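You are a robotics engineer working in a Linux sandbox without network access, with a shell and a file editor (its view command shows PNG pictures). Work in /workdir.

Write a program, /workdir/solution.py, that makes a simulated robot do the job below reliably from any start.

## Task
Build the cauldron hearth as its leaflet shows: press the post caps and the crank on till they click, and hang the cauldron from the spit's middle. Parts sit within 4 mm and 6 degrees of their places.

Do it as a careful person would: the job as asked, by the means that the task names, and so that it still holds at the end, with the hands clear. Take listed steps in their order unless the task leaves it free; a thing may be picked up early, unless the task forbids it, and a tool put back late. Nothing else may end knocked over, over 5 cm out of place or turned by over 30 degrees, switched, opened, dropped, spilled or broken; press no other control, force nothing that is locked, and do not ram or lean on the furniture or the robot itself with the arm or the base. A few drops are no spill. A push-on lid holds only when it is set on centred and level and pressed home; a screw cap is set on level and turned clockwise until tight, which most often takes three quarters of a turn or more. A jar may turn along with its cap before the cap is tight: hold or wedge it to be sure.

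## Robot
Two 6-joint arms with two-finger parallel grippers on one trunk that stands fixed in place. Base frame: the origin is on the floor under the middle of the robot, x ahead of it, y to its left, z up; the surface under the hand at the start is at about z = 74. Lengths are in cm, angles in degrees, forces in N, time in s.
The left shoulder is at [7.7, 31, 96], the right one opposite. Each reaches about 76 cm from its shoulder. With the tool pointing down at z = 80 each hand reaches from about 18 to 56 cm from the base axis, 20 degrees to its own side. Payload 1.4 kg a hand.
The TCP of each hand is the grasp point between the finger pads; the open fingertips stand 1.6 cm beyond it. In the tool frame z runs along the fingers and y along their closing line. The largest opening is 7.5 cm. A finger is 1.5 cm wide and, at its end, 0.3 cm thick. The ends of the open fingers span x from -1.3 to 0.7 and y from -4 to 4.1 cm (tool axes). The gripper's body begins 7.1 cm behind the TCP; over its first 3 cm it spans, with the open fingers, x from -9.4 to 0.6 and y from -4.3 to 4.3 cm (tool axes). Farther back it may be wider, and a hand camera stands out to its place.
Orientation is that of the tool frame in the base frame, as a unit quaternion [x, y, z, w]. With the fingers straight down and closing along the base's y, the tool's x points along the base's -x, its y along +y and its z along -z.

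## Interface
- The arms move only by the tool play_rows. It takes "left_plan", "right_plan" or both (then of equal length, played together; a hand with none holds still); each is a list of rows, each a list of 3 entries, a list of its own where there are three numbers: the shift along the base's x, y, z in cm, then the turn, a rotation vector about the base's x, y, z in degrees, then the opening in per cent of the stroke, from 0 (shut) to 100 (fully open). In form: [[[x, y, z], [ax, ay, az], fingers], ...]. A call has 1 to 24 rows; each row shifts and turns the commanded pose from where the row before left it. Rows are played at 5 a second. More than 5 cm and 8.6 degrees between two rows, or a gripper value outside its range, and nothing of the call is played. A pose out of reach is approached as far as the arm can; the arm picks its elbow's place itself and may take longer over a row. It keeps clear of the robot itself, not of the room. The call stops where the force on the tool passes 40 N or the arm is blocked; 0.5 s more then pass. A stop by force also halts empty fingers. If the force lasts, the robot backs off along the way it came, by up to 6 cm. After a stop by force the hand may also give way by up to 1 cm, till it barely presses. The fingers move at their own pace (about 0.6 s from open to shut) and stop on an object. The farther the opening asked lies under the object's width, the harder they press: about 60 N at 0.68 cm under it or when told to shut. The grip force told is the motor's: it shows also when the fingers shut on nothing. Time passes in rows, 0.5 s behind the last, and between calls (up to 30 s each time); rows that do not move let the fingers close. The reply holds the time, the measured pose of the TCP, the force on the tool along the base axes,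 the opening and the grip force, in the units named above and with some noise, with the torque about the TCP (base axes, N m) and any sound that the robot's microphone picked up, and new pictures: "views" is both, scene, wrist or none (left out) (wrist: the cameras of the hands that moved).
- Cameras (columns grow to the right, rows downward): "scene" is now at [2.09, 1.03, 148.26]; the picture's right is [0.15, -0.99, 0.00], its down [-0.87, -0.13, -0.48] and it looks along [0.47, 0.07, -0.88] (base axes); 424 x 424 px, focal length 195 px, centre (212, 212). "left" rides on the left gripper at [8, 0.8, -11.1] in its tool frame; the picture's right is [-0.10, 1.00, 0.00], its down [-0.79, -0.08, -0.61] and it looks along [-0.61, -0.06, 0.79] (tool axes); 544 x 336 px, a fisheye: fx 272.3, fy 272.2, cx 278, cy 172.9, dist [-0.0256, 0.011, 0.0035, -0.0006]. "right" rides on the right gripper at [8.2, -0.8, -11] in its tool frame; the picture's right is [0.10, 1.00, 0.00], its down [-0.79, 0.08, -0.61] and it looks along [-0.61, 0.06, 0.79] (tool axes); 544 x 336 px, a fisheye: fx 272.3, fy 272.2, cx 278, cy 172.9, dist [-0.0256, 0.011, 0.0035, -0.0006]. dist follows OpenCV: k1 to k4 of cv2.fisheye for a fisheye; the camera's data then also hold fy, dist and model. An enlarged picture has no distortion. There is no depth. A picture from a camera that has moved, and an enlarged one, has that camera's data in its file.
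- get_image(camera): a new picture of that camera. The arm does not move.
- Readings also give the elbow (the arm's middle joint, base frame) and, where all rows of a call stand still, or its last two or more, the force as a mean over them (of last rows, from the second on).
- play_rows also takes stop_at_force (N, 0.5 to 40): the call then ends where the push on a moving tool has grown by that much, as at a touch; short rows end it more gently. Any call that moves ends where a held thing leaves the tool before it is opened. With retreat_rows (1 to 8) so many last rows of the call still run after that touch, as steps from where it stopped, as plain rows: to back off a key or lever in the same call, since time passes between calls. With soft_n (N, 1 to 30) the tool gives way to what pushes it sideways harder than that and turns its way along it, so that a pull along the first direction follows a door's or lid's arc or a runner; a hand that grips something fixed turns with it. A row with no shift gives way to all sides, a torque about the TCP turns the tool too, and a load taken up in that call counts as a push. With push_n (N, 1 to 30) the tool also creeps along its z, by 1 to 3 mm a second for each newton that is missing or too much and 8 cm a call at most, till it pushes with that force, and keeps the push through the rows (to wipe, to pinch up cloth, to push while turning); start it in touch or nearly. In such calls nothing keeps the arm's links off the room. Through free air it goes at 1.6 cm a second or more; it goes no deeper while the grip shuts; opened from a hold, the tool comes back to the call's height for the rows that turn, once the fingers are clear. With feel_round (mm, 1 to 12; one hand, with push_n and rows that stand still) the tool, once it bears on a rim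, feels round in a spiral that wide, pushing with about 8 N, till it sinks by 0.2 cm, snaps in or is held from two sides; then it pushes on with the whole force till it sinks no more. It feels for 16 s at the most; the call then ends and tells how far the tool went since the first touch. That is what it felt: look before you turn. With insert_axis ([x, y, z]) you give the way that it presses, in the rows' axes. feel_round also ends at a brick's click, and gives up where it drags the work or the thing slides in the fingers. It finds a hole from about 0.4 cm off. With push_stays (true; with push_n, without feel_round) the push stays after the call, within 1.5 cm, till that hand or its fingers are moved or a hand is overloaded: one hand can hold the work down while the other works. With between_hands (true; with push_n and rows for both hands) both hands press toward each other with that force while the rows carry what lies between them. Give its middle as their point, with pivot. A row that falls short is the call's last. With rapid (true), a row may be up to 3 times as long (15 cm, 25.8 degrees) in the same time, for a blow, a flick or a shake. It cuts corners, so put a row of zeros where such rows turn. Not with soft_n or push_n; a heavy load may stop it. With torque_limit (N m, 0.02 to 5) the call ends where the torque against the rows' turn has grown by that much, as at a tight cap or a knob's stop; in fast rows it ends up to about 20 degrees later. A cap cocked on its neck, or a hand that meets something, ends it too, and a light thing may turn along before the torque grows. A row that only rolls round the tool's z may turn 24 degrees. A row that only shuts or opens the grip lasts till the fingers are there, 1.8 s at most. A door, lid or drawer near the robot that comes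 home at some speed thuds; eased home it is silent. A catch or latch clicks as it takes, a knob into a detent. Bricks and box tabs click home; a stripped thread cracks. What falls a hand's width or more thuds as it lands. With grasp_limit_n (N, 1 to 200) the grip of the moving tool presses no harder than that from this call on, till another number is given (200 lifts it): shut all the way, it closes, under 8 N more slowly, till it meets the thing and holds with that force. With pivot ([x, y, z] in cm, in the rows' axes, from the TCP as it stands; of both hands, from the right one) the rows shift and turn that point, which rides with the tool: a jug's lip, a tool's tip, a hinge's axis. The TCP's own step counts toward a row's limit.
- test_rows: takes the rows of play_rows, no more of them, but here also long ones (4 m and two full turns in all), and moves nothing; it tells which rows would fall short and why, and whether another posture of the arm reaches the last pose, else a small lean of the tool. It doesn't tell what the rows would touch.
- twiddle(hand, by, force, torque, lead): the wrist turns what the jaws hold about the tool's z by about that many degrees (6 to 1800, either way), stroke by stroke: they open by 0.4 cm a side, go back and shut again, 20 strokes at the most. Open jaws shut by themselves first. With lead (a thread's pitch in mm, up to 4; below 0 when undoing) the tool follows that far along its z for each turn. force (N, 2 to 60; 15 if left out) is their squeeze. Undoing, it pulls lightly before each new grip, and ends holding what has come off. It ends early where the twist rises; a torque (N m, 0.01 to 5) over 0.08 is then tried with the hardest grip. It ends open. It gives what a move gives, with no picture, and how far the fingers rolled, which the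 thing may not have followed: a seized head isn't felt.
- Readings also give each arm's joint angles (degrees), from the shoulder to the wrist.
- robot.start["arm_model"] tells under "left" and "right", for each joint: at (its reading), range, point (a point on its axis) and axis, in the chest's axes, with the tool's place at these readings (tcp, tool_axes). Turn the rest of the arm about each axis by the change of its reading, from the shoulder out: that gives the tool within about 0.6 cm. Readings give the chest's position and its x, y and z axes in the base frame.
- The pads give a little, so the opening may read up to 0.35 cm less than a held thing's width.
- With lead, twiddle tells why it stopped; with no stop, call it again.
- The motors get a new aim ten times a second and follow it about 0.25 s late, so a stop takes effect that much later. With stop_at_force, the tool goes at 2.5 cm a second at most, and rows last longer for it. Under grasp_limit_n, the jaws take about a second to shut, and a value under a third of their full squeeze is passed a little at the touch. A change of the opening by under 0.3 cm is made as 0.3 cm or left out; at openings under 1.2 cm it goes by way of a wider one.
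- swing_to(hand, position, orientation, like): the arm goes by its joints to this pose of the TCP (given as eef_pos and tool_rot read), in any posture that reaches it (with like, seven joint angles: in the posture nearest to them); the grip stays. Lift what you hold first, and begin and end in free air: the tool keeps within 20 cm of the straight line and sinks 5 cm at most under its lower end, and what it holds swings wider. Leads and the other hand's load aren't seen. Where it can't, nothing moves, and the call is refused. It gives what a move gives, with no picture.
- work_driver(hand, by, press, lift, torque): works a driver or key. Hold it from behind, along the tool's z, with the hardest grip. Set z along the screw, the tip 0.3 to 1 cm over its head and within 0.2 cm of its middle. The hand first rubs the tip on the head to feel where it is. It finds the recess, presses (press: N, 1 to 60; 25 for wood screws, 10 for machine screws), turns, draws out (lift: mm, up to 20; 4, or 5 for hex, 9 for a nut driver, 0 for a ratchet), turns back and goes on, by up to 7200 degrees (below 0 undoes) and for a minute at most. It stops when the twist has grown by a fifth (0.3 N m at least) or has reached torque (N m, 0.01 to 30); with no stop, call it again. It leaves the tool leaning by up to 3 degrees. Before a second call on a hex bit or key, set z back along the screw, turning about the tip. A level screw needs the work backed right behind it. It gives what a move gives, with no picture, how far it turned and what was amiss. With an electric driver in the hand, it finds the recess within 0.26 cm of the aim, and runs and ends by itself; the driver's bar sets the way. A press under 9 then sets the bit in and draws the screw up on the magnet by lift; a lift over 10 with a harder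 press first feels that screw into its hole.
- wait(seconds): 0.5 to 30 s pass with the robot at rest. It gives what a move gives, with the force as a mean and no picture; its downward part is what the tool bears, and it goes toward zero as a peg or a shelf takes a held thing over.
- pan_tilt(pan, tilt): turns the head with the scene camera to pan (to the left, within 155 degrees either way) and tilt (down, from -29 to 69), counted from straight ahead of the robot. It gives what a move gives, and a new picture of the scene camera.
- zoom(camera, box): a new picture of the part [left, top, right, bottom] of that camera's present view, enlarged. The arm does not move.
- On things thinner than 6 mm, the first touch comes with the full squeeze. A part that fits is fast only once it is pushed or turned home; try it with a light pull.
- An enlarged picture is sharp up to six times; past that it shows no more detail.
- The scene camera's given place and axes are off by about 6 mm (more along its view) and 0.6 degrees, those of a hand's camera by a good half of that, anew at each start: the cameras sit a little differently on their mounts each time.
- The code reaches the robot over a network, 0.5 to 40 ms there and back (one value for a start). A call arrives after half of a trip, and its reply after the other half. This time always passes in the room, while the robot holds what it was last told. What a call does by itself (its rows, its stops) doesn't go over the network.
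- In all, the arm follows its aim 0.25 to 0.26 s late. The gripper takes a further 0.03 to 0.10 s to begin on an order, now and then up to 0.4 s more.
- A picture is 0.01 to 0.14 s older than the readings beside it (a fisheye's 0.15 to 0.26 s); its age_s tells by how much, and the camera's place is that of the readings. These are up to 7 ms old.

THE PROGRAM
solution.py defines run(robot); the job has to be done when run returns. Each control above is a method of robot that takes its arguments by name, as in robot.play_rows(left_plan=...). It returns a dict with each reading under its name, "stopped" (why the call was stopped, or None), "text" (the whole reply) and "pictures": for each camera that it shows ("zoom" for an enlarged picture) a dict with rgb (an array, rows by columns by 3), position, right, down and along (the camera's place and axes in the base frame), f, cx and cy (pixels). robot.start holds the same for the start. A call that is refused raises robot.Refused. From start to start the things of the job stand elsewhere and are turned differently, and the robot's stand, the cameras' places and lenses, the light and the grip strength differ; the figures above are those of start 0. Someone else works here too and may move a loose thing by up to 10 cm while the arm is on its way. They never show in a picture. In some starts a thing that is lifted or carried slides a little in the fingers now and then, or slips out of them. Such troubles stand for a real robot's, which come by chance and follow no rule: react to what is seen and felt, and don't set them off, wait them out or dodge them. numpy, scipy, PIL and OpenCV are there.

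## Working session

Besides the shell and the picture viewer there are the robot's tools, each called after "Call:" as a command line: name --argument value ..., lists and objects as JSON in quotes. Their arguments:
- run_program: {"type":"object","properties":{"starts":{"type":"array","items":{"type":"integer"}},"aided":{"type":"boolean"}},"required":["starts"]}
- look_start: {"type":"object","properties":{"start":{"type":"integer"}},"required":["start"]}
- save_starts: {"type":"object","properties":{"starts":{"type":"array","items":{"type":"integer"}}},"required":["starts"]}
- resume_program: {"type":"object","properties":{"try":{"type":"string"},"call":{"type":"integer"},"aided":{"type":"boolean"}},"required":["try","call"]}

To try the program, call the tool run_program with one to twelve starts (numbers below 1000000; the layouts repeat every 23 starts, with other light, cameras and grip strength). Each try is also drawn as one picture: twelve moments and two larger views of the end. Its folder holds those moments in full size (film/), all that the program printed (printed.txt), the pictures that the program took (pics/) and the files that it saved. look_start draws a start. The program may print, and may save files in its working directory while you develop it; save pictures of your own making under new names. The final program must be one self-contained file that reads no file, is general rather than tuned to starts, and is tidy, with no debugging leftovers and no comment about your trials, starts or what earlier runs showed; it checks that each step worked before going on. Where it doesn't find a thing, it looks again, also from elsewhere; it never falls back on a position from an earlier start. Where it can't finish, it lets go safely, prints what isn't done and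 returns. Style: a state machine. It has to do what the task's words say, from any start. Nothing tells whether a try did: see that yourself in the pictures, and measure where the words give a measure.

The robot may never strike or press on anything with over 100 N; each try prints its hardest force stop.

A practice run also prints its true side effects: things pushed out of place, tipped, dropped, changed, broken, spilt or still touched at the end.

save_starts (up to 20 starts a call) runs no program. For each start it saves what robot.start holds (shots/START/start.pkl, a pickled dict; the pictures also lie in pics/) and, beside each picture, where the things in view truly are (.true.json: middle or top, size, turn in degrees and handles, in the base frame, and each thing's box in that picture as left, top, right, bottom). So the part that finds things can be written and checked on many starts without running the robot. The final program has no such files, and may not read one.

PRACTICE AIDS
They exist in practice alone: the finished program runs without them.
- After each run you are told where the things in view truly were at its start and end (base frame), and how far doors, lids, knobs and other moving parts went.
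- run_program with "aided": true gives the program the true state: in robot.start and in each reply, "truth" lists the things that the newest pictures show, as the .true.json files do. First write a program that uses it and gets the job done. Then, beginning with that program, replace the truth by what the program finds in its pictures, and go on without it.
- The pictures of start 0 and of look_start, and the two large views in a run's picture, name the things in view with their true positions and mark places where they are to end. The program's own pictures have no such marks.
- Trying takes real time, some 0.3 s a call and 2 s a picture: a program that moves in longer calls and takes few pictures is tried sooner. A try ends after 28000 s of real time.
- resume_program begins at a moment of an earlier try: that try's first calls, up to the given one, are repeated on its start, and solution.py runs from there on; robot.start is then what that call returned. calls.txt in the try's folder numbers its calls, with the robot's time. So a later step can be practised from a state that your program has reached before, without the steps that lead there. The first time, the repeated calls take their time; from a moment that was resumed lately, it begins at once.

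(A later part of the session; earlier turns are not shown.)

```bash
cd /workdir && wc -l src/*.py && cat src/80_job.py
```

```text
    11 src/00_head.py
   263 src/10_geometry.py
   291 src/20_vision.py
    95 src/25_colour.py
   226 src/30_kit.py
   309 src/35_world.py
   162 src/40_kinematics.py
    53 src/45_hand.py
   139 src/50_space.py
   133 src/55_grips.py
   320 src/60_arm.py
   268 src/65_seats.py
   109 src/68_plan.py
   138 src/70_search.py
   546 src/80_job.py
  3063 total
# ---------------------------------------------------------------- the job

SQUEEZE, LEAN, MOST_SETBACKS = 45, 14, 12


class Job:
    """The state machine: each state is a method that returns the next one."""

    def __init__(self, robot):
        self.robot, self.world = robot, World(make_kinds())
        self.arms = [Arm(robot, self.world, name) for name in ("left", "right")]
        self.arms[0].other, self.arms[1].other = self.arms[::-1]
        self.finder = Finder(robot, self.world, self.arms)
        self.seats = make_seats(self.world)
        self.seat, self.arm = self.seats[0], self.arms[0]
        self.part = self.anchor = self.passing = self.clearing = None
        self.barred, self.tries = [], 0

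    def run(self, state):
        while state:
            try:
                state = state()
            except (Setback, self.robot.Refused, np.linalg.LinAlgError) as setback:
                print("setback:", setback)
                self.seat.setbacks += 1
                state = self.recover if self.seat.setbacks < MOST_SETBACKS + 4 else self.give_up

    # -- taking stock

    def survey(self):
        if not self.finder.survey():
            raise Setback("the slab isn't to be found")
        return self.calibrate

    def calibrate(self):
        for arm in self.arms:
            arm.other.park()
            if not arm.calibrate():
                raise Setback(f"the {arm.name} hand doesn't see the slab")
        self.finder.surveyed = True
        return self.inspect

    def inspect(self):
        loose = [part for part in self.world.parts if not part.sure]
        for part in sorted(loose, key=lambda p: (not p.found, p.middle[1])):
            self.finder.find(part)
        return self.choose

    def spares(self):
        """The loose parts of the sort whose turn it is."""
        return [part for part in self.world.parts if part.kind is self.seat.kind and not part.seat]

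    def choose(self):
        empty = [seat for seat in self.seats if not seat.part]
        if not empty:
            return self.plumb
        self.seat = empty[0]
        self.part = min(self.spares(), key=lambda p: (not p.found, np.linalg.norm(p.middle - self.seat.T[:3, 3])))
        if not self.part.sure and not self.finder.find(self.part):
            self.seat.setbacks += 2
            raise Setback(f"the {self.part.kind.name} isn't to be found")
        self.seat.clicked &= np.hypot(*self.seat.miss(self.part)[:2]) < 1.5
        placed = self.seat.clicked if self.seat.clicks else self.seat.holds(self.part)
        if placed:
            return self.check
        return self.look_ahead if isinstance(self.seat, PostSeat) and self.seat.adjustments < 4 else self.pick

    def look_ahead(self):
        """Before a post goes up, fetch what would then be out of reach behind it."""
        self.clearing = plan_rescue(self.arms, self.seats)
        self.seat.adjustments += bool(self.clearing)
        return self.clear_away if self.clearing else self.pick

    # -- taking a part

    def close_in(self, arm, part, grips, k, twin):
        """Go to a part, watching it, and shut the fingers on it; gives the hand's pose in the part's frame."""
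        grip, width, planned = grips.poses[k, twin], grips.widths[k], part.T
        arm.open(width + TAKE_SLACK)
        arm.travel(part.T @ grip @ shift(0, 0, -grips.stand_offs[k]))
        arm.sight([part], guesses=part.kind.spun(part.T))
        grip = inverse(part.T) @ part.kind.nearest(part.T, planned) @ grip
        arm.grip = (width, grips.stand_offs[k])
        arm.glide(part.T @ grip @ shift(0, 0, -grips.stand_offs[k]), part.T @ grip @ shift(0, 0, -2))
        arm.sight([part])
        arm.settle(part.T @ grip @ shift(0, 0, -1.5), within=0.15)
        arm.settle(part.T @ grip, within=0.2, stop_at_force=10)
        arm.open(0, grasp_limit_n=SQUEEZE)
        arm.play([], 3)
        if arm.is_empty() or arm.width > width + 0.3:
            part.sure = False
            raise Setback(f"the fingers missed the {part.kind.name}")
        return grip

    def take(self, arm, grips, k, twin):
        """Grip the part; the fingers have drawn it into line with them."""
        part = self.part
        grip = self.close_in(arm, part, grips, k, twin)
        miss = twist(inverse(arm.hand.T) @ part.T @ grip, pose()) * (1, 0, 1, 0, 1, 0)
        if not arm.other.held:
            part.origin = part.local
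        part.parent, part.local = arm.hand, nudge(pose(), miss) @ inverse(grip)
        part.doubt = about(spread((0.15, 0.08, 0.15), 2), part.local[:3, 3])
        arm.other.held, arm.held, self.arm, self.tries = None, part, arm, 0
        self.world.clicked = False

    def let_go(self, arm):
        """Open a hand that has closed in on something, and draw it back."""
        if arm.grip:
            width, stand_off = arm.grip
            arm.relax()
            if arm.held:
                arm.held.attach(self.world.slab)
                arm.held.doubt = spread(0.15, min(2.5, 8 / arm.held.shape.radius))
            arm.held = None
            arm.open(max(width + LEAVE_SLACK, arm.width + 0.4))
            arm.grip = None
            arm.glide(arm.hand.T @ shift(0, 0, -stand_off), step=0.7)

    def lift(self, arm):
        """Raise the part that was just taken, or draw it out of its seat; one that is caught is left where it is."""
        start = arm.hand.T
        with suppress(Setback):
            arm.lead(self.seat.way_out(self.part) or [shift(0, 0, 3) @ self.part.T], step=0.6, stop_at_force=20)
        if arm.is_empty():
            raise Setback(f"the {self.part.kind.name} has slipped from the fingers")
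        if gap(arm.hand.T, start)[0] < 1:
            self.let_go(arm)
            self.part.sure = False
            raise Setback(f"the {self.part.kind.name} doesn't come free")

    def pick(self):
        part, seat = self.part, self.seat
        plan = plan_pick(self.arms, part, seat, self.barred, False)
        if plan is None and all(np.isinf(pick_costs(arm, part).min()) for arm in self.arms):
            self.clearing = plan_clearing(self.arms, part)
            if self.clearing:
                seat.setbacks += 1
                return self.clear_away if seat.setbacks < MOST_SETBACKS else self.finish
        plan = plan or plan_pick(self.arms, part, seat, self.barred, True)
        if plan is None:
            part.sure = False
            raise Setback(f"no grip suits the {part.kind.name}")
        arm, k, twin = plan
        arm.other.park()
        self.barred.append(part.T @ part.kind.grips.poses[k, twin])
        entered = seat.has_entered(part)
        self.take(arm, part.kind.grips, k, twin)
        if (entered or seat.has_entered(part)) and not isinstance(seat, HookSeat):
            return self.steady if isinstance(seat, CrankSeat) else self.push
        self.lift(arm)
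        return self.carry

    def clear_away(self):
        """Take up a part that is in the way, or would be hard to get at later."""
        self.part, arm, k, twin = self.clearing
        if not self.part.sure:
            self.finder.find(self.part)
            return self.choose
        arm.other.park()
        self.take(arm, self.part.kind.grips, k, twin)
        self.tries = 2
        self.lift(arm)
        return self.set_down

    def present_grip(self):
        return Grips(self.part.kind, inverse(self.part.local)[None], np.array(self.arm.grip[:1]), np.zeros(1))

    def carry(self):
        arm, seat = self.arm, self.seat
        arm.sight([self.part], guesses=self.part.kind.spun(self.part.T))
        if not arm.holds_well():
            self.tries += 2
            raise Setback(f"the {self.part.kind.name} is slipping from the fingers")
        grips = self.present_grip()
        (cost,), (turned,), (twin,) = seat.costs(grips, Space(arm, alone=True, lenient=True))
        if cost > PASSING_COST + 8:
            takes = self.part.kind.grips
            costs = seat.costs(takes, Space(arm.other, [self.part], alone=True))[0] + takes.drawbacks
            self.passing = Handover(arm, grips, np.zeros(1), arm.other, takes, costs)
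            if self.passing.cost + PASSING_COST < cost:
                return self.hand_over
            if np.isinf(cost):
                seat.setbacks += 1
                return self.set_down
        seat.turn = turned
        arm.other.park()
        arm.travel(seat.course()[-1] @ grips.poses[0, twin])
        return {HookSeat: self.hang, CrankSeat: self.steady}.get(type(seat), self.insert)

    def hand_over(self):
        giver, passing = self.arm, self.passing
        giver.other.park()
        giver.travel(passing.offer)
        giver.sight([self.part])
        self.part.doubt = spread(0.3, 1.5)
        self.take(giver.other, passing.takes, *passing.take)
        self.let_go(giver)
        giver.park()
        return self.carry

    def steady(self):
        """The free hand takes the spit by its knob, pointing along it as nearly as it can."""
        arm, (spit,), way = self.arm.other, self.seat.bases, self.seat.way
        grips = spit.kind.grips_at([((0, 0, 9.75), EY, 1.6, 0)])
        cost = grips.costs(Space(arm, [spit]), [spit.T], TAKE_SLACK) + grips.drawbacks[:, None]
        cost += 6 * (spit.T @ grips.poses)[..., :3, 2] @ way
        if np.isinf(cost.min()):
            raise Setback("the spit's knob is out of reach")
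        self.close_in(arm, spit, grips, *np.unravel_index(cost.argmin(), cost.shape))
        self.anchor = arm.hand.T
        return self.push if self.seat.has_entered(self.part) else self.insert

    # -- putting it on

    def aim(self, short, low=None, back=0.0):
        """The hand's pose that has the part so far short of its seat, perhaps leaning toward low and set back."""
        T = self.part.kind.nearest(self.seat.short(short), self.part.T)
        if low is not None:
            tip = carry(T, self.seat.tip)
            T = pose(turn(np.cross(low, self.seat.way), LEAN), tip - back * low) @ shift(-tip) @ T
        return T @ inverse(self.part.local)

    @property
    def tip(self):
        """The point of the part that meets the seat first, in the tool frame."""
        return carry(inverse(self.arm.hand.T) @ self.part.kind.nearest(self.part.T, self.seat.T), self.seat.tip)

    def left_to_go(self):
        return float(self.seat.miss(self.part)[0])

    def engaged(self):
        short, beside, _ = self.seat.miss(self.part)
        return short < self.seat.entry - self.seat.give and beside < 0.42

    def sight_seat(self):
        point, bases = self.seat.watch()[0], self.seat.bases
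        near = [p for p in self.world.parts if p.seat and p not in bases and np.linalg.norm(p.middle - point) < 4]
        before = self.part.local
        self.arm.sight([self.part] + bases + near, point)
        if self.part.kind.apart(before, self.part.local) > 1.5:
            raise Setback(f"the {self.part.kind.name} has slid in the fingers")

    def lows(self):
        """The sides toward which the part can lean at the opening, the best first."""
        lows = self.seat.lows @ self.seat.T[:3, :3].T
        if not len(lows):
            return []
        hands = np.array([self.aim(self.seat.depth - 0.2, low) for low in lows])
        cost = Space(self.arm, alone=True).cost(hands, self.arm.width, 0.3)
        cost -= 2 * np.abs(unit(lows) @ self.arm.hand.T[:3, 1])
        return [lows[i] for i in np.argsort(cost) if np.isfinite(cost[i])]

    def insert(self):
        """Find the opening; later attempts allow for the camera's having misjudged its distance."""
        arm, seat = self.arm, self.seat
        self.sight_seat()
        lows = self.lows()[:3] or [None]
        for attempt, depth_error in enumerate((0, 0, 0.15, -0.15, 0.3, -0.3)):
            low = lows[attempt % len(lows)]
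            arm.glide(self.aim(seat.depth + 1.3, low, 1))
            sight_line = unit(seat.watch()[0] - carry(arm.hand.T, arm.calibration.mount[:3, 3]))
            aside = shift(depth_error * np.cross(seat.way, np.cross(sight_line, seat.way)))
            for short in (0.7, 0.4):
                self.sight_seat()
                arm.settle(aside @ self.aim(seat.depth + short, low, 1), self.tip, 0.06 if low is None else 0.1, seat.way)
            if low is None:
                self.slip_in(aside, 40 * attempt)
            else:
                self.lean_in(aside, low)
            if self.engaged():
                return self.push
            arm.relax()
            arm.glide(shift(-seat.way) @ arm.hand.T)
            self.sight_seat()
        raise Setback(f"the {self.part.kind.name} doesn't go in")

    def slip_in(self, aside, phase):
        """Go straight in; if the part is held up, rub it to and fro."""
        arm, way = self.arm, self.seat.way
        inside = aside @ self.aim(max(self.seat.depth - 0.7, 0) - self.seat.give)
        arm.bear(self.tip, (inside, 0.5 * way, 5 + int(5 * self.seat.give)))
        sides = circle(2.0, 0, 5, phase=phase)[[0, 2, 4, 1, 3]] @ turn_onto(EZ, way).T
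        for side in [0 * way, *sides]:
            if not self.engaged():
                arm.bear(self.tip, (inside, way + side, 2), (inside, way, 2))

    def lean_in(self, aside, low):
        """Dip the low edge into the opening, slide it up to the wall and stand the part upright."""
        arm, depth, way = self.arm, self.seat.depth, self.seat.way
        side, across = unit(low), unit(np.cross(way, low))
        dipped, leaning, upright, inside = aside @ [self.aim(depth, low, 1), self.aim(depth, low),
                                                    self.aim(depth - 0.3), self.aim(depth - 0.7)]
        arm.bear(self.tip, (dipped, 0, 2), (dipped, 2.5 * way, 2))
        arm.bear(self.tip, *[(leaning, 2.5 * way + push * side + rub * across, 2)
                             for push, rub in ((1.5, 0), (2.5, 1), (3, -1), (3, 1), (3, -1), (3, 0))])
        arm.bear(self.tip, (upright, 3.5 * way + 1.5 * side, 8), (inside, 2.5 * way, 3))

    def push(self):
        """Take the part down to its seat."""
        arm, seat = self.arm, self.seat
        while self.left_to_go() > 0.6 - seat.give:
            before = self.left_to_go()
            arm.bear(self.tip, (self.aim(before - 0.5), 0.5 * seat.push * seat.way, 3))
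            if before - self.left_to_go() < 0.15:
                break
        if not seat.give:
            arm.bear(self.tip, (self.aim(max(self.left_to_go() - 0.6, 0)), 0, 3))
            self.sight_seat()
            if seat.miss(self.part)[1] > 0.42:
                raise Setback(f"the {self.part.kind.name} has gone past its opening")
        if isinstance(seat, LogSeat):
            if self.left_to_go() > 0.45 and len(seat.below) == 1 and seat.adjustments < 3:
                return self.roll_aside
            arm.settle(self.aim(max(self.left_to_go(), 0.1)), self.tip, 0.08, seat.way)
            return self.release
        home = self.aim(max(self.left_to_go() - 0.6, -seat.give))
        arm.bear(self.tip, (home, 0, 2), (home, seat.push * seat.way, 2))
        if isinstance(seat, CrankSeat) and self.left_to_go() > 0.38:
            raise Setback("the crank pushes the spit away")
        if seat.give:
            arm.bear(self.tip, (self.aim(min(self.left_to_go() + 0.5, max(self.left_to_go(), 0))), 0, 3))
        return self.press if seat.clicks else self.release

    def roll_aside(self):
        """The first log lies in the second one's way: roll it over to the pins, as if under a palm."""
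        arm, seat = self.arm, self.seat
        seat.adjustments += 1
        over = shift(1.8 * (carry(seat.base.T, (*WOODPILE, seat.local[2, 3])) - seat.T[:3, 3]))
        arm.bear(self.tip, (over @ self.aim(1.3), seat.way, 8))
        arm.glide(over @ self.aim(seat.depth + 1), step=0.5)
        self.sight_seat()
        return self.insert

    def square_up(self):
        """Shut a hand gently on the ends of the logs, which lines them up in their place."""
        logs, T = [self.part, *self.seat.bases], self.seat.pile[0].T @ shift(0, -0.3, 0)
        T[:2, 3] = carry(self.world.slab.T, (*WOODPILE, 0))[:2]
        grips = self.part.kind.grips_at([((0, 0, 0), EZ, STROKE - TAKE_SLACK, 0)])
        cost, (arm, k, twin) = cheapest({arm: grips.costs(Space(arm, logs, alone=True), [T], TAKE_SLACK)
                                         - 2 * (T @ grips.poses)[..., 2, 2] ** 2 for arm in self.arms})
        if np.isinf(cost):
            raise Setback("the logs can't be squared up")
        self.arm, T = arm, T @ grips.poses[k, twin]
        arm.other.park()
        arm.open(STROKE)
        arm.travel(T @ shift(0, 0, -5))
        arm.sight(logs)
        arm.grip = (STROKE - TAKE_SLACK, 5)
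        arm.settle(T @ shift(0, 0, -2.5), within=0.15)
        arm.sight(logs)
        arm.settle(T, within=0.08, stop_at_force=10)
        arm.open(0, grasp_limit_n=10)
        arm.play([], 5)
        for log in logs:
            log.T = shift((T[:3, 3] - log.middle) @ T[:3, 1] * T[:3, 1]) @ log.T
        return self.release

    def press(self):
        """Push harder and harder till the part clicks, then ease off."""
        arm, seat = self.arm, self.seat
        force, most = 2, min(arm.chain.strength(arm.q, seat.T[:3, 3], seat.way) * 0.85 ** self.tries, HARDEST_PUSH)
        while force < most and not self.world.clicked:
            force = min(force + 2, most)
            self.bear_on(force, force + 1)
        seat.presses += 1
        seat.clicked |= self.world.clicked
        for force in np.arange(force - 2, -3, -3):
            self.bear_on(max(force, 0), max(force - 1, 0))
        if not seat.clicked:
            self.sight_seat()
            if not seat.has_entered(self.part, 0.25):
                raise Setback(f"the {self.part.kind.name} hasn't gone on")
        return self.release

    def bear_on(self, force, against):
        """Push the part along its way; a hand on the spit's knob pushes against it."""
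        arm, other, way = self.arm, self.arm.other, self.seat.way
        arm.bear(self.tip, (self.aim(self.left_to_go()), force * way, 2))
        if other.grip:
            yielded = way * (twist(other.hand.T, self.anchor)[:3] @ way)
            other.bear((0, 0, 0.6), (shift(yielded) @ self.anchor, -against * way - EZ, 2))

    def swing(self):
        """Turn the crank, which is on, till it hangs down."""
        arm, part, grips = self.arm, self.part, self.part.kind.grips
        space = Space(arm, [part])
        for share in (1, 0.5, 0.25):
            arc = self.seat.arc(part, share)
            cost = np.maximum(grips.costs(space, arc, TAKE_SLACK), grips.costs(space, arc[-1:], LEAVE_SLACK))[:, 0]
            if np.isfinite(cost.min()):
                self.take(arm, grips, (cost + np.abs(grips.drawbacks - 1)).argmin(), 0)
                self.sight_seat()
                arm.lead(self.seat.arc(part, share)[1:], step=0.6)
                return self.release
        raise Setback("the crank can't be turned")

    def hang(self):
        """Let the cauldron down beside the spit, and bring its hook round it."""
        for k in range(len(self.seat.COURSE) - 2, -1, -1):
            self.arm.lead([self.seat.course()[k]], step=0.6, stop_at_force=12)
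            self.sight_seat()
        self.arm.settle(self.seat.course()[0] @ inverse(self.part.local), self.tip, 0.1, self.seat.way)
        return self.release

    def release(self):
        self.let_go(self.arm)
        if self.arm.other.grip:
            self.let_go(self.arm.other)
            self.arm.other.park()
        return self.check

    def check(self):
        seat, part = self.seat, self.part
        near = np.linalg.norm(self.arm.hand.T[:3, 3] - part.middle) < 15
        if not self.finder.confirm(seat, part, 0.7 if seat.clicked else 0.3, self.arm if near else None):
            raise Setback(f"the {part.kind.name} doesn't sit right")
        if seat.clicks and not seat.clicked and seat.presses < 5:
            raise Setback(f"the {part.kind.name} hasn't clicked")
        seat.turn, seat.clicked = 0, seat.clicks
        if seat.awry(part) > 1 and seat.adjustments < 6:
            seat.adjustments += 1
            return self.swing if isinstance(seat, CrankSeat) else self.square_up
        seat.rest(part)
        seat.part, part.seat, self.barred = part, seat, []
        return self.choose

    # -- setbacks and the end

    def recover(self):
        """After a setback, get the hands free of the work and see what is left to go on with."""
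        arm, part, seat = self.arm, self.part, self.seat
        self.tries += 1
        while arm.effort.any() or arm.other.effort.any():
            max(self.arms, key=lambda a: np.linalg.norm(a.effort)).relax(4)
        if arm.held:
            arm.play([], 3)
            if arm.is_empty():
                part.attach(self.world.slab)
                part.found = part.sure = False
                arm.held = None
        if arm.held and (seat.clicked or seat.clicks and self.world.clicked):
            seat.clicked = True
            return self.release
        self.let_go(arm.other)
        if not arm.held:
            self.let_go(arm)
            if not self.finder.surveyed:
                return self.survey if seat.setbacks < 3 else self.finish
            self.gauge_posts()
            return self.choose if seat.setbacks < MOST_SETBACKS else self.finish
        arm.relax()
        if seat.way_out(part):
            arm.lead(seat.way_out(part), step=0.45, stop_at_force=15)
        return self.carry if self.tries < 2 and seat.setbacks < MOST_SETBACKS else self.set_down

    def set_down(self):
        """Lay the held part on a free spot, to take it anew or to leave it there."""
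        arm, part = self.arm, self.part
        arm.sees([part])
        waiting = [p for p in self.spares() if p.found and p is not part]
        T = plan_set_down(arm, next(seat for seat in self.seats if seat.kind is part.kind and not seat.part), waiting)
        if T is None:
            raise Setback(f"there is no room to set the {part.kind.name} down")
        lying = T @ part.local
        arm.other.park()
        arm.travel(shift(0, 0, 3) @ T)
        if arm.sees([part]) and part.kind.apart(lying, T @ part.local) < 1.5:
            T = lying @ inverse(part.local)
        T = shift(0, 0, -arm.aloft(T[None])[0]) @ T
        arm.glide(shift(0, 0, 0.5) @ T)
        arm.bear(carry(part.local, part.shape.centre), (T, -1.5 * EZ, 4))
        self.let_go(arm)
        part.found, part.sure = True, False
        return self.choose if self.seat.setbacks < MOST_SETBACKS else self.finish

    def gauge_posts(self):
        """See how the posts stand, and with them all that they bear."""
        for seat in self.seats:
            if seat.part and isinstance(seat, PostSeat):
                with suppress(Setback):
                    self.finder.gauge(seat)
            if seat.part:
                seat.rest(seat.part)

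    def plumb(self):
        self.gauge_posts()
        for self.seat in self.seats:
            if isinstance(self.seat.base, PostSeat) and self.seat.base.slant and self.seat.adjustments < 3:
                return self.straighten
        return self.review

    def straighten(self):
        """Draw a post upright by its cap."""
        seat, cap, grips = self.seat, self.seat.part, self.seat.kind.grips
        self.part, seat.clicked = cap, True
        seat.adjustments += 1
        drawbacks = (grips.drawbacks + 20 * (np.abs(grips.poses[:, 0, 0, 1]) < 0.9))[:, None]
        cost, (arm, k, twin) = cheapest({arm: grips.costs(Space(arm, [cap], alone=True), [cap.T], TAKE_SLACK) + drawbacks
                                         for arm in self.arms})
        if np.isfinite(cost):
            arm.other.park()
            self.take(arm, grips, k, twin)
            post, seat.base.slant = seat.base.part, 0.0
            post.T = post.kind.nearest(seat.base.T, post.T)
            arm.settle(self.aim(0), within=0.1, stop_at_force=10)
            self.let_go(arm)
        return self.plumb

    def review(self):
        """Look once more at every part that bears no other; one that has left its place has to be put on again."""
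        bases = [base for seat in self.seats for base in seat.bases]
        for self.seat in self.seats:
            seat, part = self.seat, self.seat.part
            if part not in bases:
                seat.part = part.seat = None
                if not self.finder.confirm(seat, part, 0.7 if seat.clicked else 0.4):
                    raise Setback(f"the {part.kind.name} has left its place")
                if seat.awry(part) > 1.5:
                    raise Setback(f"the {part.kind.name} has come awry")
                seat.rest(part)
                seat.part, part.seat = part, seat
        return self.finish

    def give_up(self):
        """Lower what a hand still holds till it touches something, and let go."""
        for arm in self.arms:
            with suppress(Setback):
                if arm.held:
                    T = arm.hand.T
                    arm.glide(shift(0, 0, -arm.aloft(T[None])[0]) @ T, step=0.4, stop_at_force=10)
            with suppress(Setback):
                self.let_go(arm)
        return self.finish

    def finish(self):
        for arm in self.arms:
            with suppress(Setback):
                arm.park()
        undone = [seat.kind.name for seat in self.seats if not seat.part]
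        print("not done: " + ", ".join(undone) if undone else "the hearth is built")


def run(robot):
    job = Job(robot)
    job.run(job.survey)
```

```bash
cd /workdir && cat src/70_search.py && cat lab/d.py && cat lab/ed.py
```

```text
# ---------------------------------------------------------------- finding the parts

class Finder:
    """Finds the slab and the parts with the head's camera, and makes sure of each with a hand's."""

    def __init__(self, robot, world, arms):
        self.robot, self.world, self.arms = robot, world, arms
        self.head = self.camera = None
        self.surveyed, self.in_vain = False, []

    def overview(self):
        """The table as the head sees it, put together from six enlarged pictures."""
        for arm in self.arms:
            arm.park()
        if self.head is None:
            self.head = self.robot.pan_tilt(pan=0, tilt=58)["pictures"]["scene"]
            self.camera = Frame(camera_pose(self.head))
        x, y, z = carry(inverse(camera_pose(self.head)), (46, 6, SLAB_TOP))
        side = np.shape(self.head["rgb"])[0] // 4
        middle = np.array([self.head["cx"], self.head["cy"]]) + self.head["f"] * np.array([x, y]) / z
        left, top = (int(v) for v in np.clip(middle - (1.5 * side, side), 0, (side, 2 * side)))
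        tiles = [[self.robot.zoom(camera="scene", box=[u, v, u + side, v + side])["pictures"]["zoom"]
                  for u in range(left, left + 3 * side, side)] for v in (top, top + side)]
        picture = dict(tiles[0][0], rgb=np.vstack([np.hstack([tile["rgb"] for tile in row]) for row in tiles]))
        return View("scene", picture, self.camera, [s for arm in self.arms for s in arm.screens(1.0)])

    def survey(self):
        """Find the slab and the leaflet, and have a first guess at each loose part."""
        view = self.overview()
        if not self.world.find_slab(view):
            return False
        self.world.colours(view)
        self.world.find_leaflet(view)
        for part in self.world.parts:
            if not part.found:
                guesses = self.guesses(part, view)
                if guesses and guesses[0][0] > 1.2:
                    part.T, part.found = guesses[0][1], True
        return True

    def guesses(self, part, view):
        """Poses at which one view may show a part, with their worth; the best first."""
        colours, guesses = self.world.colours(view, part), []
        for spot in self.world.spots(part, colours)[:5]:
            agreement, edge_support = self.world.locate(part, [colours], spot)
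            if agreement > 0.1 and edge_support > 0.3:
                guesses.append((agreement + 2 * edge_support, part.T))
                if agreement > 0.5 and edge_support > 0.7:
                    break
        return sorted(guesses, key=lambda g: -g[0])

    def peer(self, point, radius, distance, part, before=()):
        """A view of a point from a free hand, from another side than the views before it and those taken in vain."""
        best = (np.inf, None, None)
        for arm in self.arms:
            if not arm.held:
                T, eyes, cost = arm.viewpoints(point, distance + np.array([0, 4, 9, 15]), 2.0, [part])
                rays = unit(eyes - point)
                cost += ((np.degrees(np.arcsin(rays[:, 2])) - 52) / 20) ** 2 + 4 * (rays[:, 2] < 0.45)
                for view in before:
                    alike = rays @ unit(view.camera.T[:3, 3] - point)
                    cost += 8 * np.maximum(alike - 0.5, 0) + 10 * (alike > 0.95) + 5 * (view.source != arm.name)
                cost += sum(2 * (np.linalg.norm(eyes - eye, axis=1) < 7) for eye in self.in_vain)
                cost += np.linalg.norm(point[:2] - arm.chain.foot[:2]) / 15
                best = min(best, (cost.min(), arm, T[cost.argmin()]), key=lambda b: b[0])
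        _, arm, T = best
        if arm is None:
            raise Setback("no hand can look there")
        if not arm.other.held:
            arm.other.park()
        arm.travel(T)
        return arm.look(point, radius)

    def seer(self, view):
        return next(arm for arm in self.arms if arm.name == view.source)

    def inspect(self, part):
        """Look at the place of a part from two or three sides and settle how it lies; tells whether it is there."""
        spot, radius = part.middle, part.shape.radius
        views = [self.peer(spot, radius + 2.5, 17 + radius, part)]
        for _ in range(2):
            views.append(self.peer(spot, radius + 2.5, 17 + radius, part, views))
            agreement, edge_support = self.world.locate(part, [self.world.colours(v, part) for v in views], spot, [part.T])
            if agreement < 0.1 or edge_support > 0.68:
                break
        part.found = part.sure = edge_support > 0.35 and agreement + 2 * edge_support > 1.42
        self.in_vain = [] if part.found else self.in_vain[-6:] + [view.camera.T[:3, 3] for view in views]
        return part.found

    def confirm(self, seat, part, slack, arm=None):
        """Whether a part is seen to sit in its seat: by a hand that is there already, or from one side or another."""
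        views, radius = [], part.shape.radius + 1.5
        for _ in range(3):
            if arm and not views:
                views.append(arm.look(part.middle, radius))
            else:
                views.append(self.peer(part.middle, radius, 13.5 + radius, part, views))
                part.doubt = part.doubt + spread(0.1, 1.5)
            if self.seer(views[-1]).measure(views[-1:], [part] + seat.bases, seat.guesses(part)) and seat.holds(part, slack):
                return True
        part.sure = part.backing > 0.65
        return False

    def gauge(self, seat):
        """Measure the slant of a post in its socket."""
        post = seat.part
        view = self.peer(post.middle, 9, 22, post)
        post.doubt = spread(0.03, (0.5, 2, 1))
        if self.seer(view).refine([view], [post])[1] > 0.6:
            slant = np.degrees(post.local[0, 2])
            seat.slant = np.clip(slant, -2.2, 2.2) * (abs(slant) > 1)

    def sweep(self):
        """Views of the whole table from the hands, beginning with what the head can't see."""
        points = carry(self.world.slab.T, [(x, y, BOARD_Z) for x in (12, -1, -14) for y in range(-40, 41, 16)])
        around = points[:, None] + circle(4, 1.0, 8)
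        unseen = self.overview().hidden(around.reshape(-1, 3), self.world.things()).reshape(len(points), -1).sum(1)
        for point in points[np.argsort(-unseen, kind="stable")]:
            views = []
            for _ in range(2):
                views.append(self.peer(point, 12, 27, None, views))
                yield views[-1]

    def find(self, part):
        """Make sure of a part's pose, wherever it has got to; tells whether that worked."""
        if part.found and self.inspect(part):
            return True
        tried = []
        for view in chain([self.overview()], self.sweep()):
            for worth, part.T in self.guesses(part, view)[:3]:
                if worth > 1.1 and all(np.linalg.norm(part.middle - p) > 1.5 for p in tried):
                    tried.append(part.middle)
                    part.found = True
                    if self.inspect(part):
                        return True
        return False


exec(open('/workdir/lab/v.py').read())
import os;os.chdir('/tmp')
_src=open('/workdir/lab/dev.py').read()
exec(_src[:_src.index('def wrap(')].replace('def draw(','def ddraw(').replace('(draw(v,E))','(ddraw(v,E))'))
exec(_src[_src.index('def load(name'):_src.index("@wrap(Finder,'inspect')")])
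K=make_kinds()
def retone(V):
    for v in V: v.tone=np.log(cv2.GaussianBlur(v.rgb.astype(np.float32),(0,0),0.8)+14)@TINTS.T
    return V
def over(views,bodies,world,size=400):
    out=[]
    for v in views:
        E=[Edges(v,b,world.things()) for b in bodies]
        for e in E:
            if len(e): e.measure(3)
        out.append(ddraw(v,E,size))
    return out
import json
def mosaic(run,first=0):
    F=sorted(glob.glob(run+'/pics/*zoom.png'),key=lambda f:int(f.split('/')[-1].split('_')[0]))[first:first+6]
    c=json.load(open(F[0][:-3]+'json'));I=[np.array(Image.open(f).convert('RGB')) for f in F]
    c['rgb']=np.vstack([np.hstack(I[:3]),np.hstack(I[3:])]);return View('scene',c,Frame(camera_pose(c)))
def truth0(layout): return json.load(open(f'/workdir/shots/{layout}/pics/000_scene.true.json'))['things']
def pic(run,call):
    Z=[int(l.split()[0]) for l in open(run+'/calls.txt') if l.strip().endswith('zoom')]
    f=sorted(glob.glob(run+'/pics/*zoom.png'),key=lambda f:int(f.split('/')[-1].split('_')[0]))[Z.index(call)]
    c=json.load(open(f[:-3]+'json'));c['rgb']=np.array(Image.open(f).convert('RGB'));return c
def hview(run,call,arm):
    v=View(arm.name,pic(run,call),Frame(arm.calibration.mount,arm.hand),arm.screens(0.1)+arm.other.screens(0.4));v.doubt=arm.calibration.doubt(arm.q);return v
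def see(run,n):
    arm,V,parts,t,off,st=load('/workdir/runs/%s/see/%04d.pkl'%(run,n),None,K);return arm,retone(V),parts,t,off
def sub(fn,a,b,c=1):
    fn=[f for f in __import__('glob').glob('/workdir/src/*.py') if fn in f][0] if '/' not in fn else fn
    s=open(fn).read();assert a in s,(fn,a);open(fn,'w').write(s.replace(a,b,c))
def cut(fn,a,b,new):
    fn=[f for f in __import__('glob').glob('/workdir/src/*.py') if fn in f][0] if '/' not in fn else fn
    s=open(fn).read();i=s.index(a);j=s.index(b,i) if b else len(s);open(fn,'w').write(s[:i]+new+s[j:])
```

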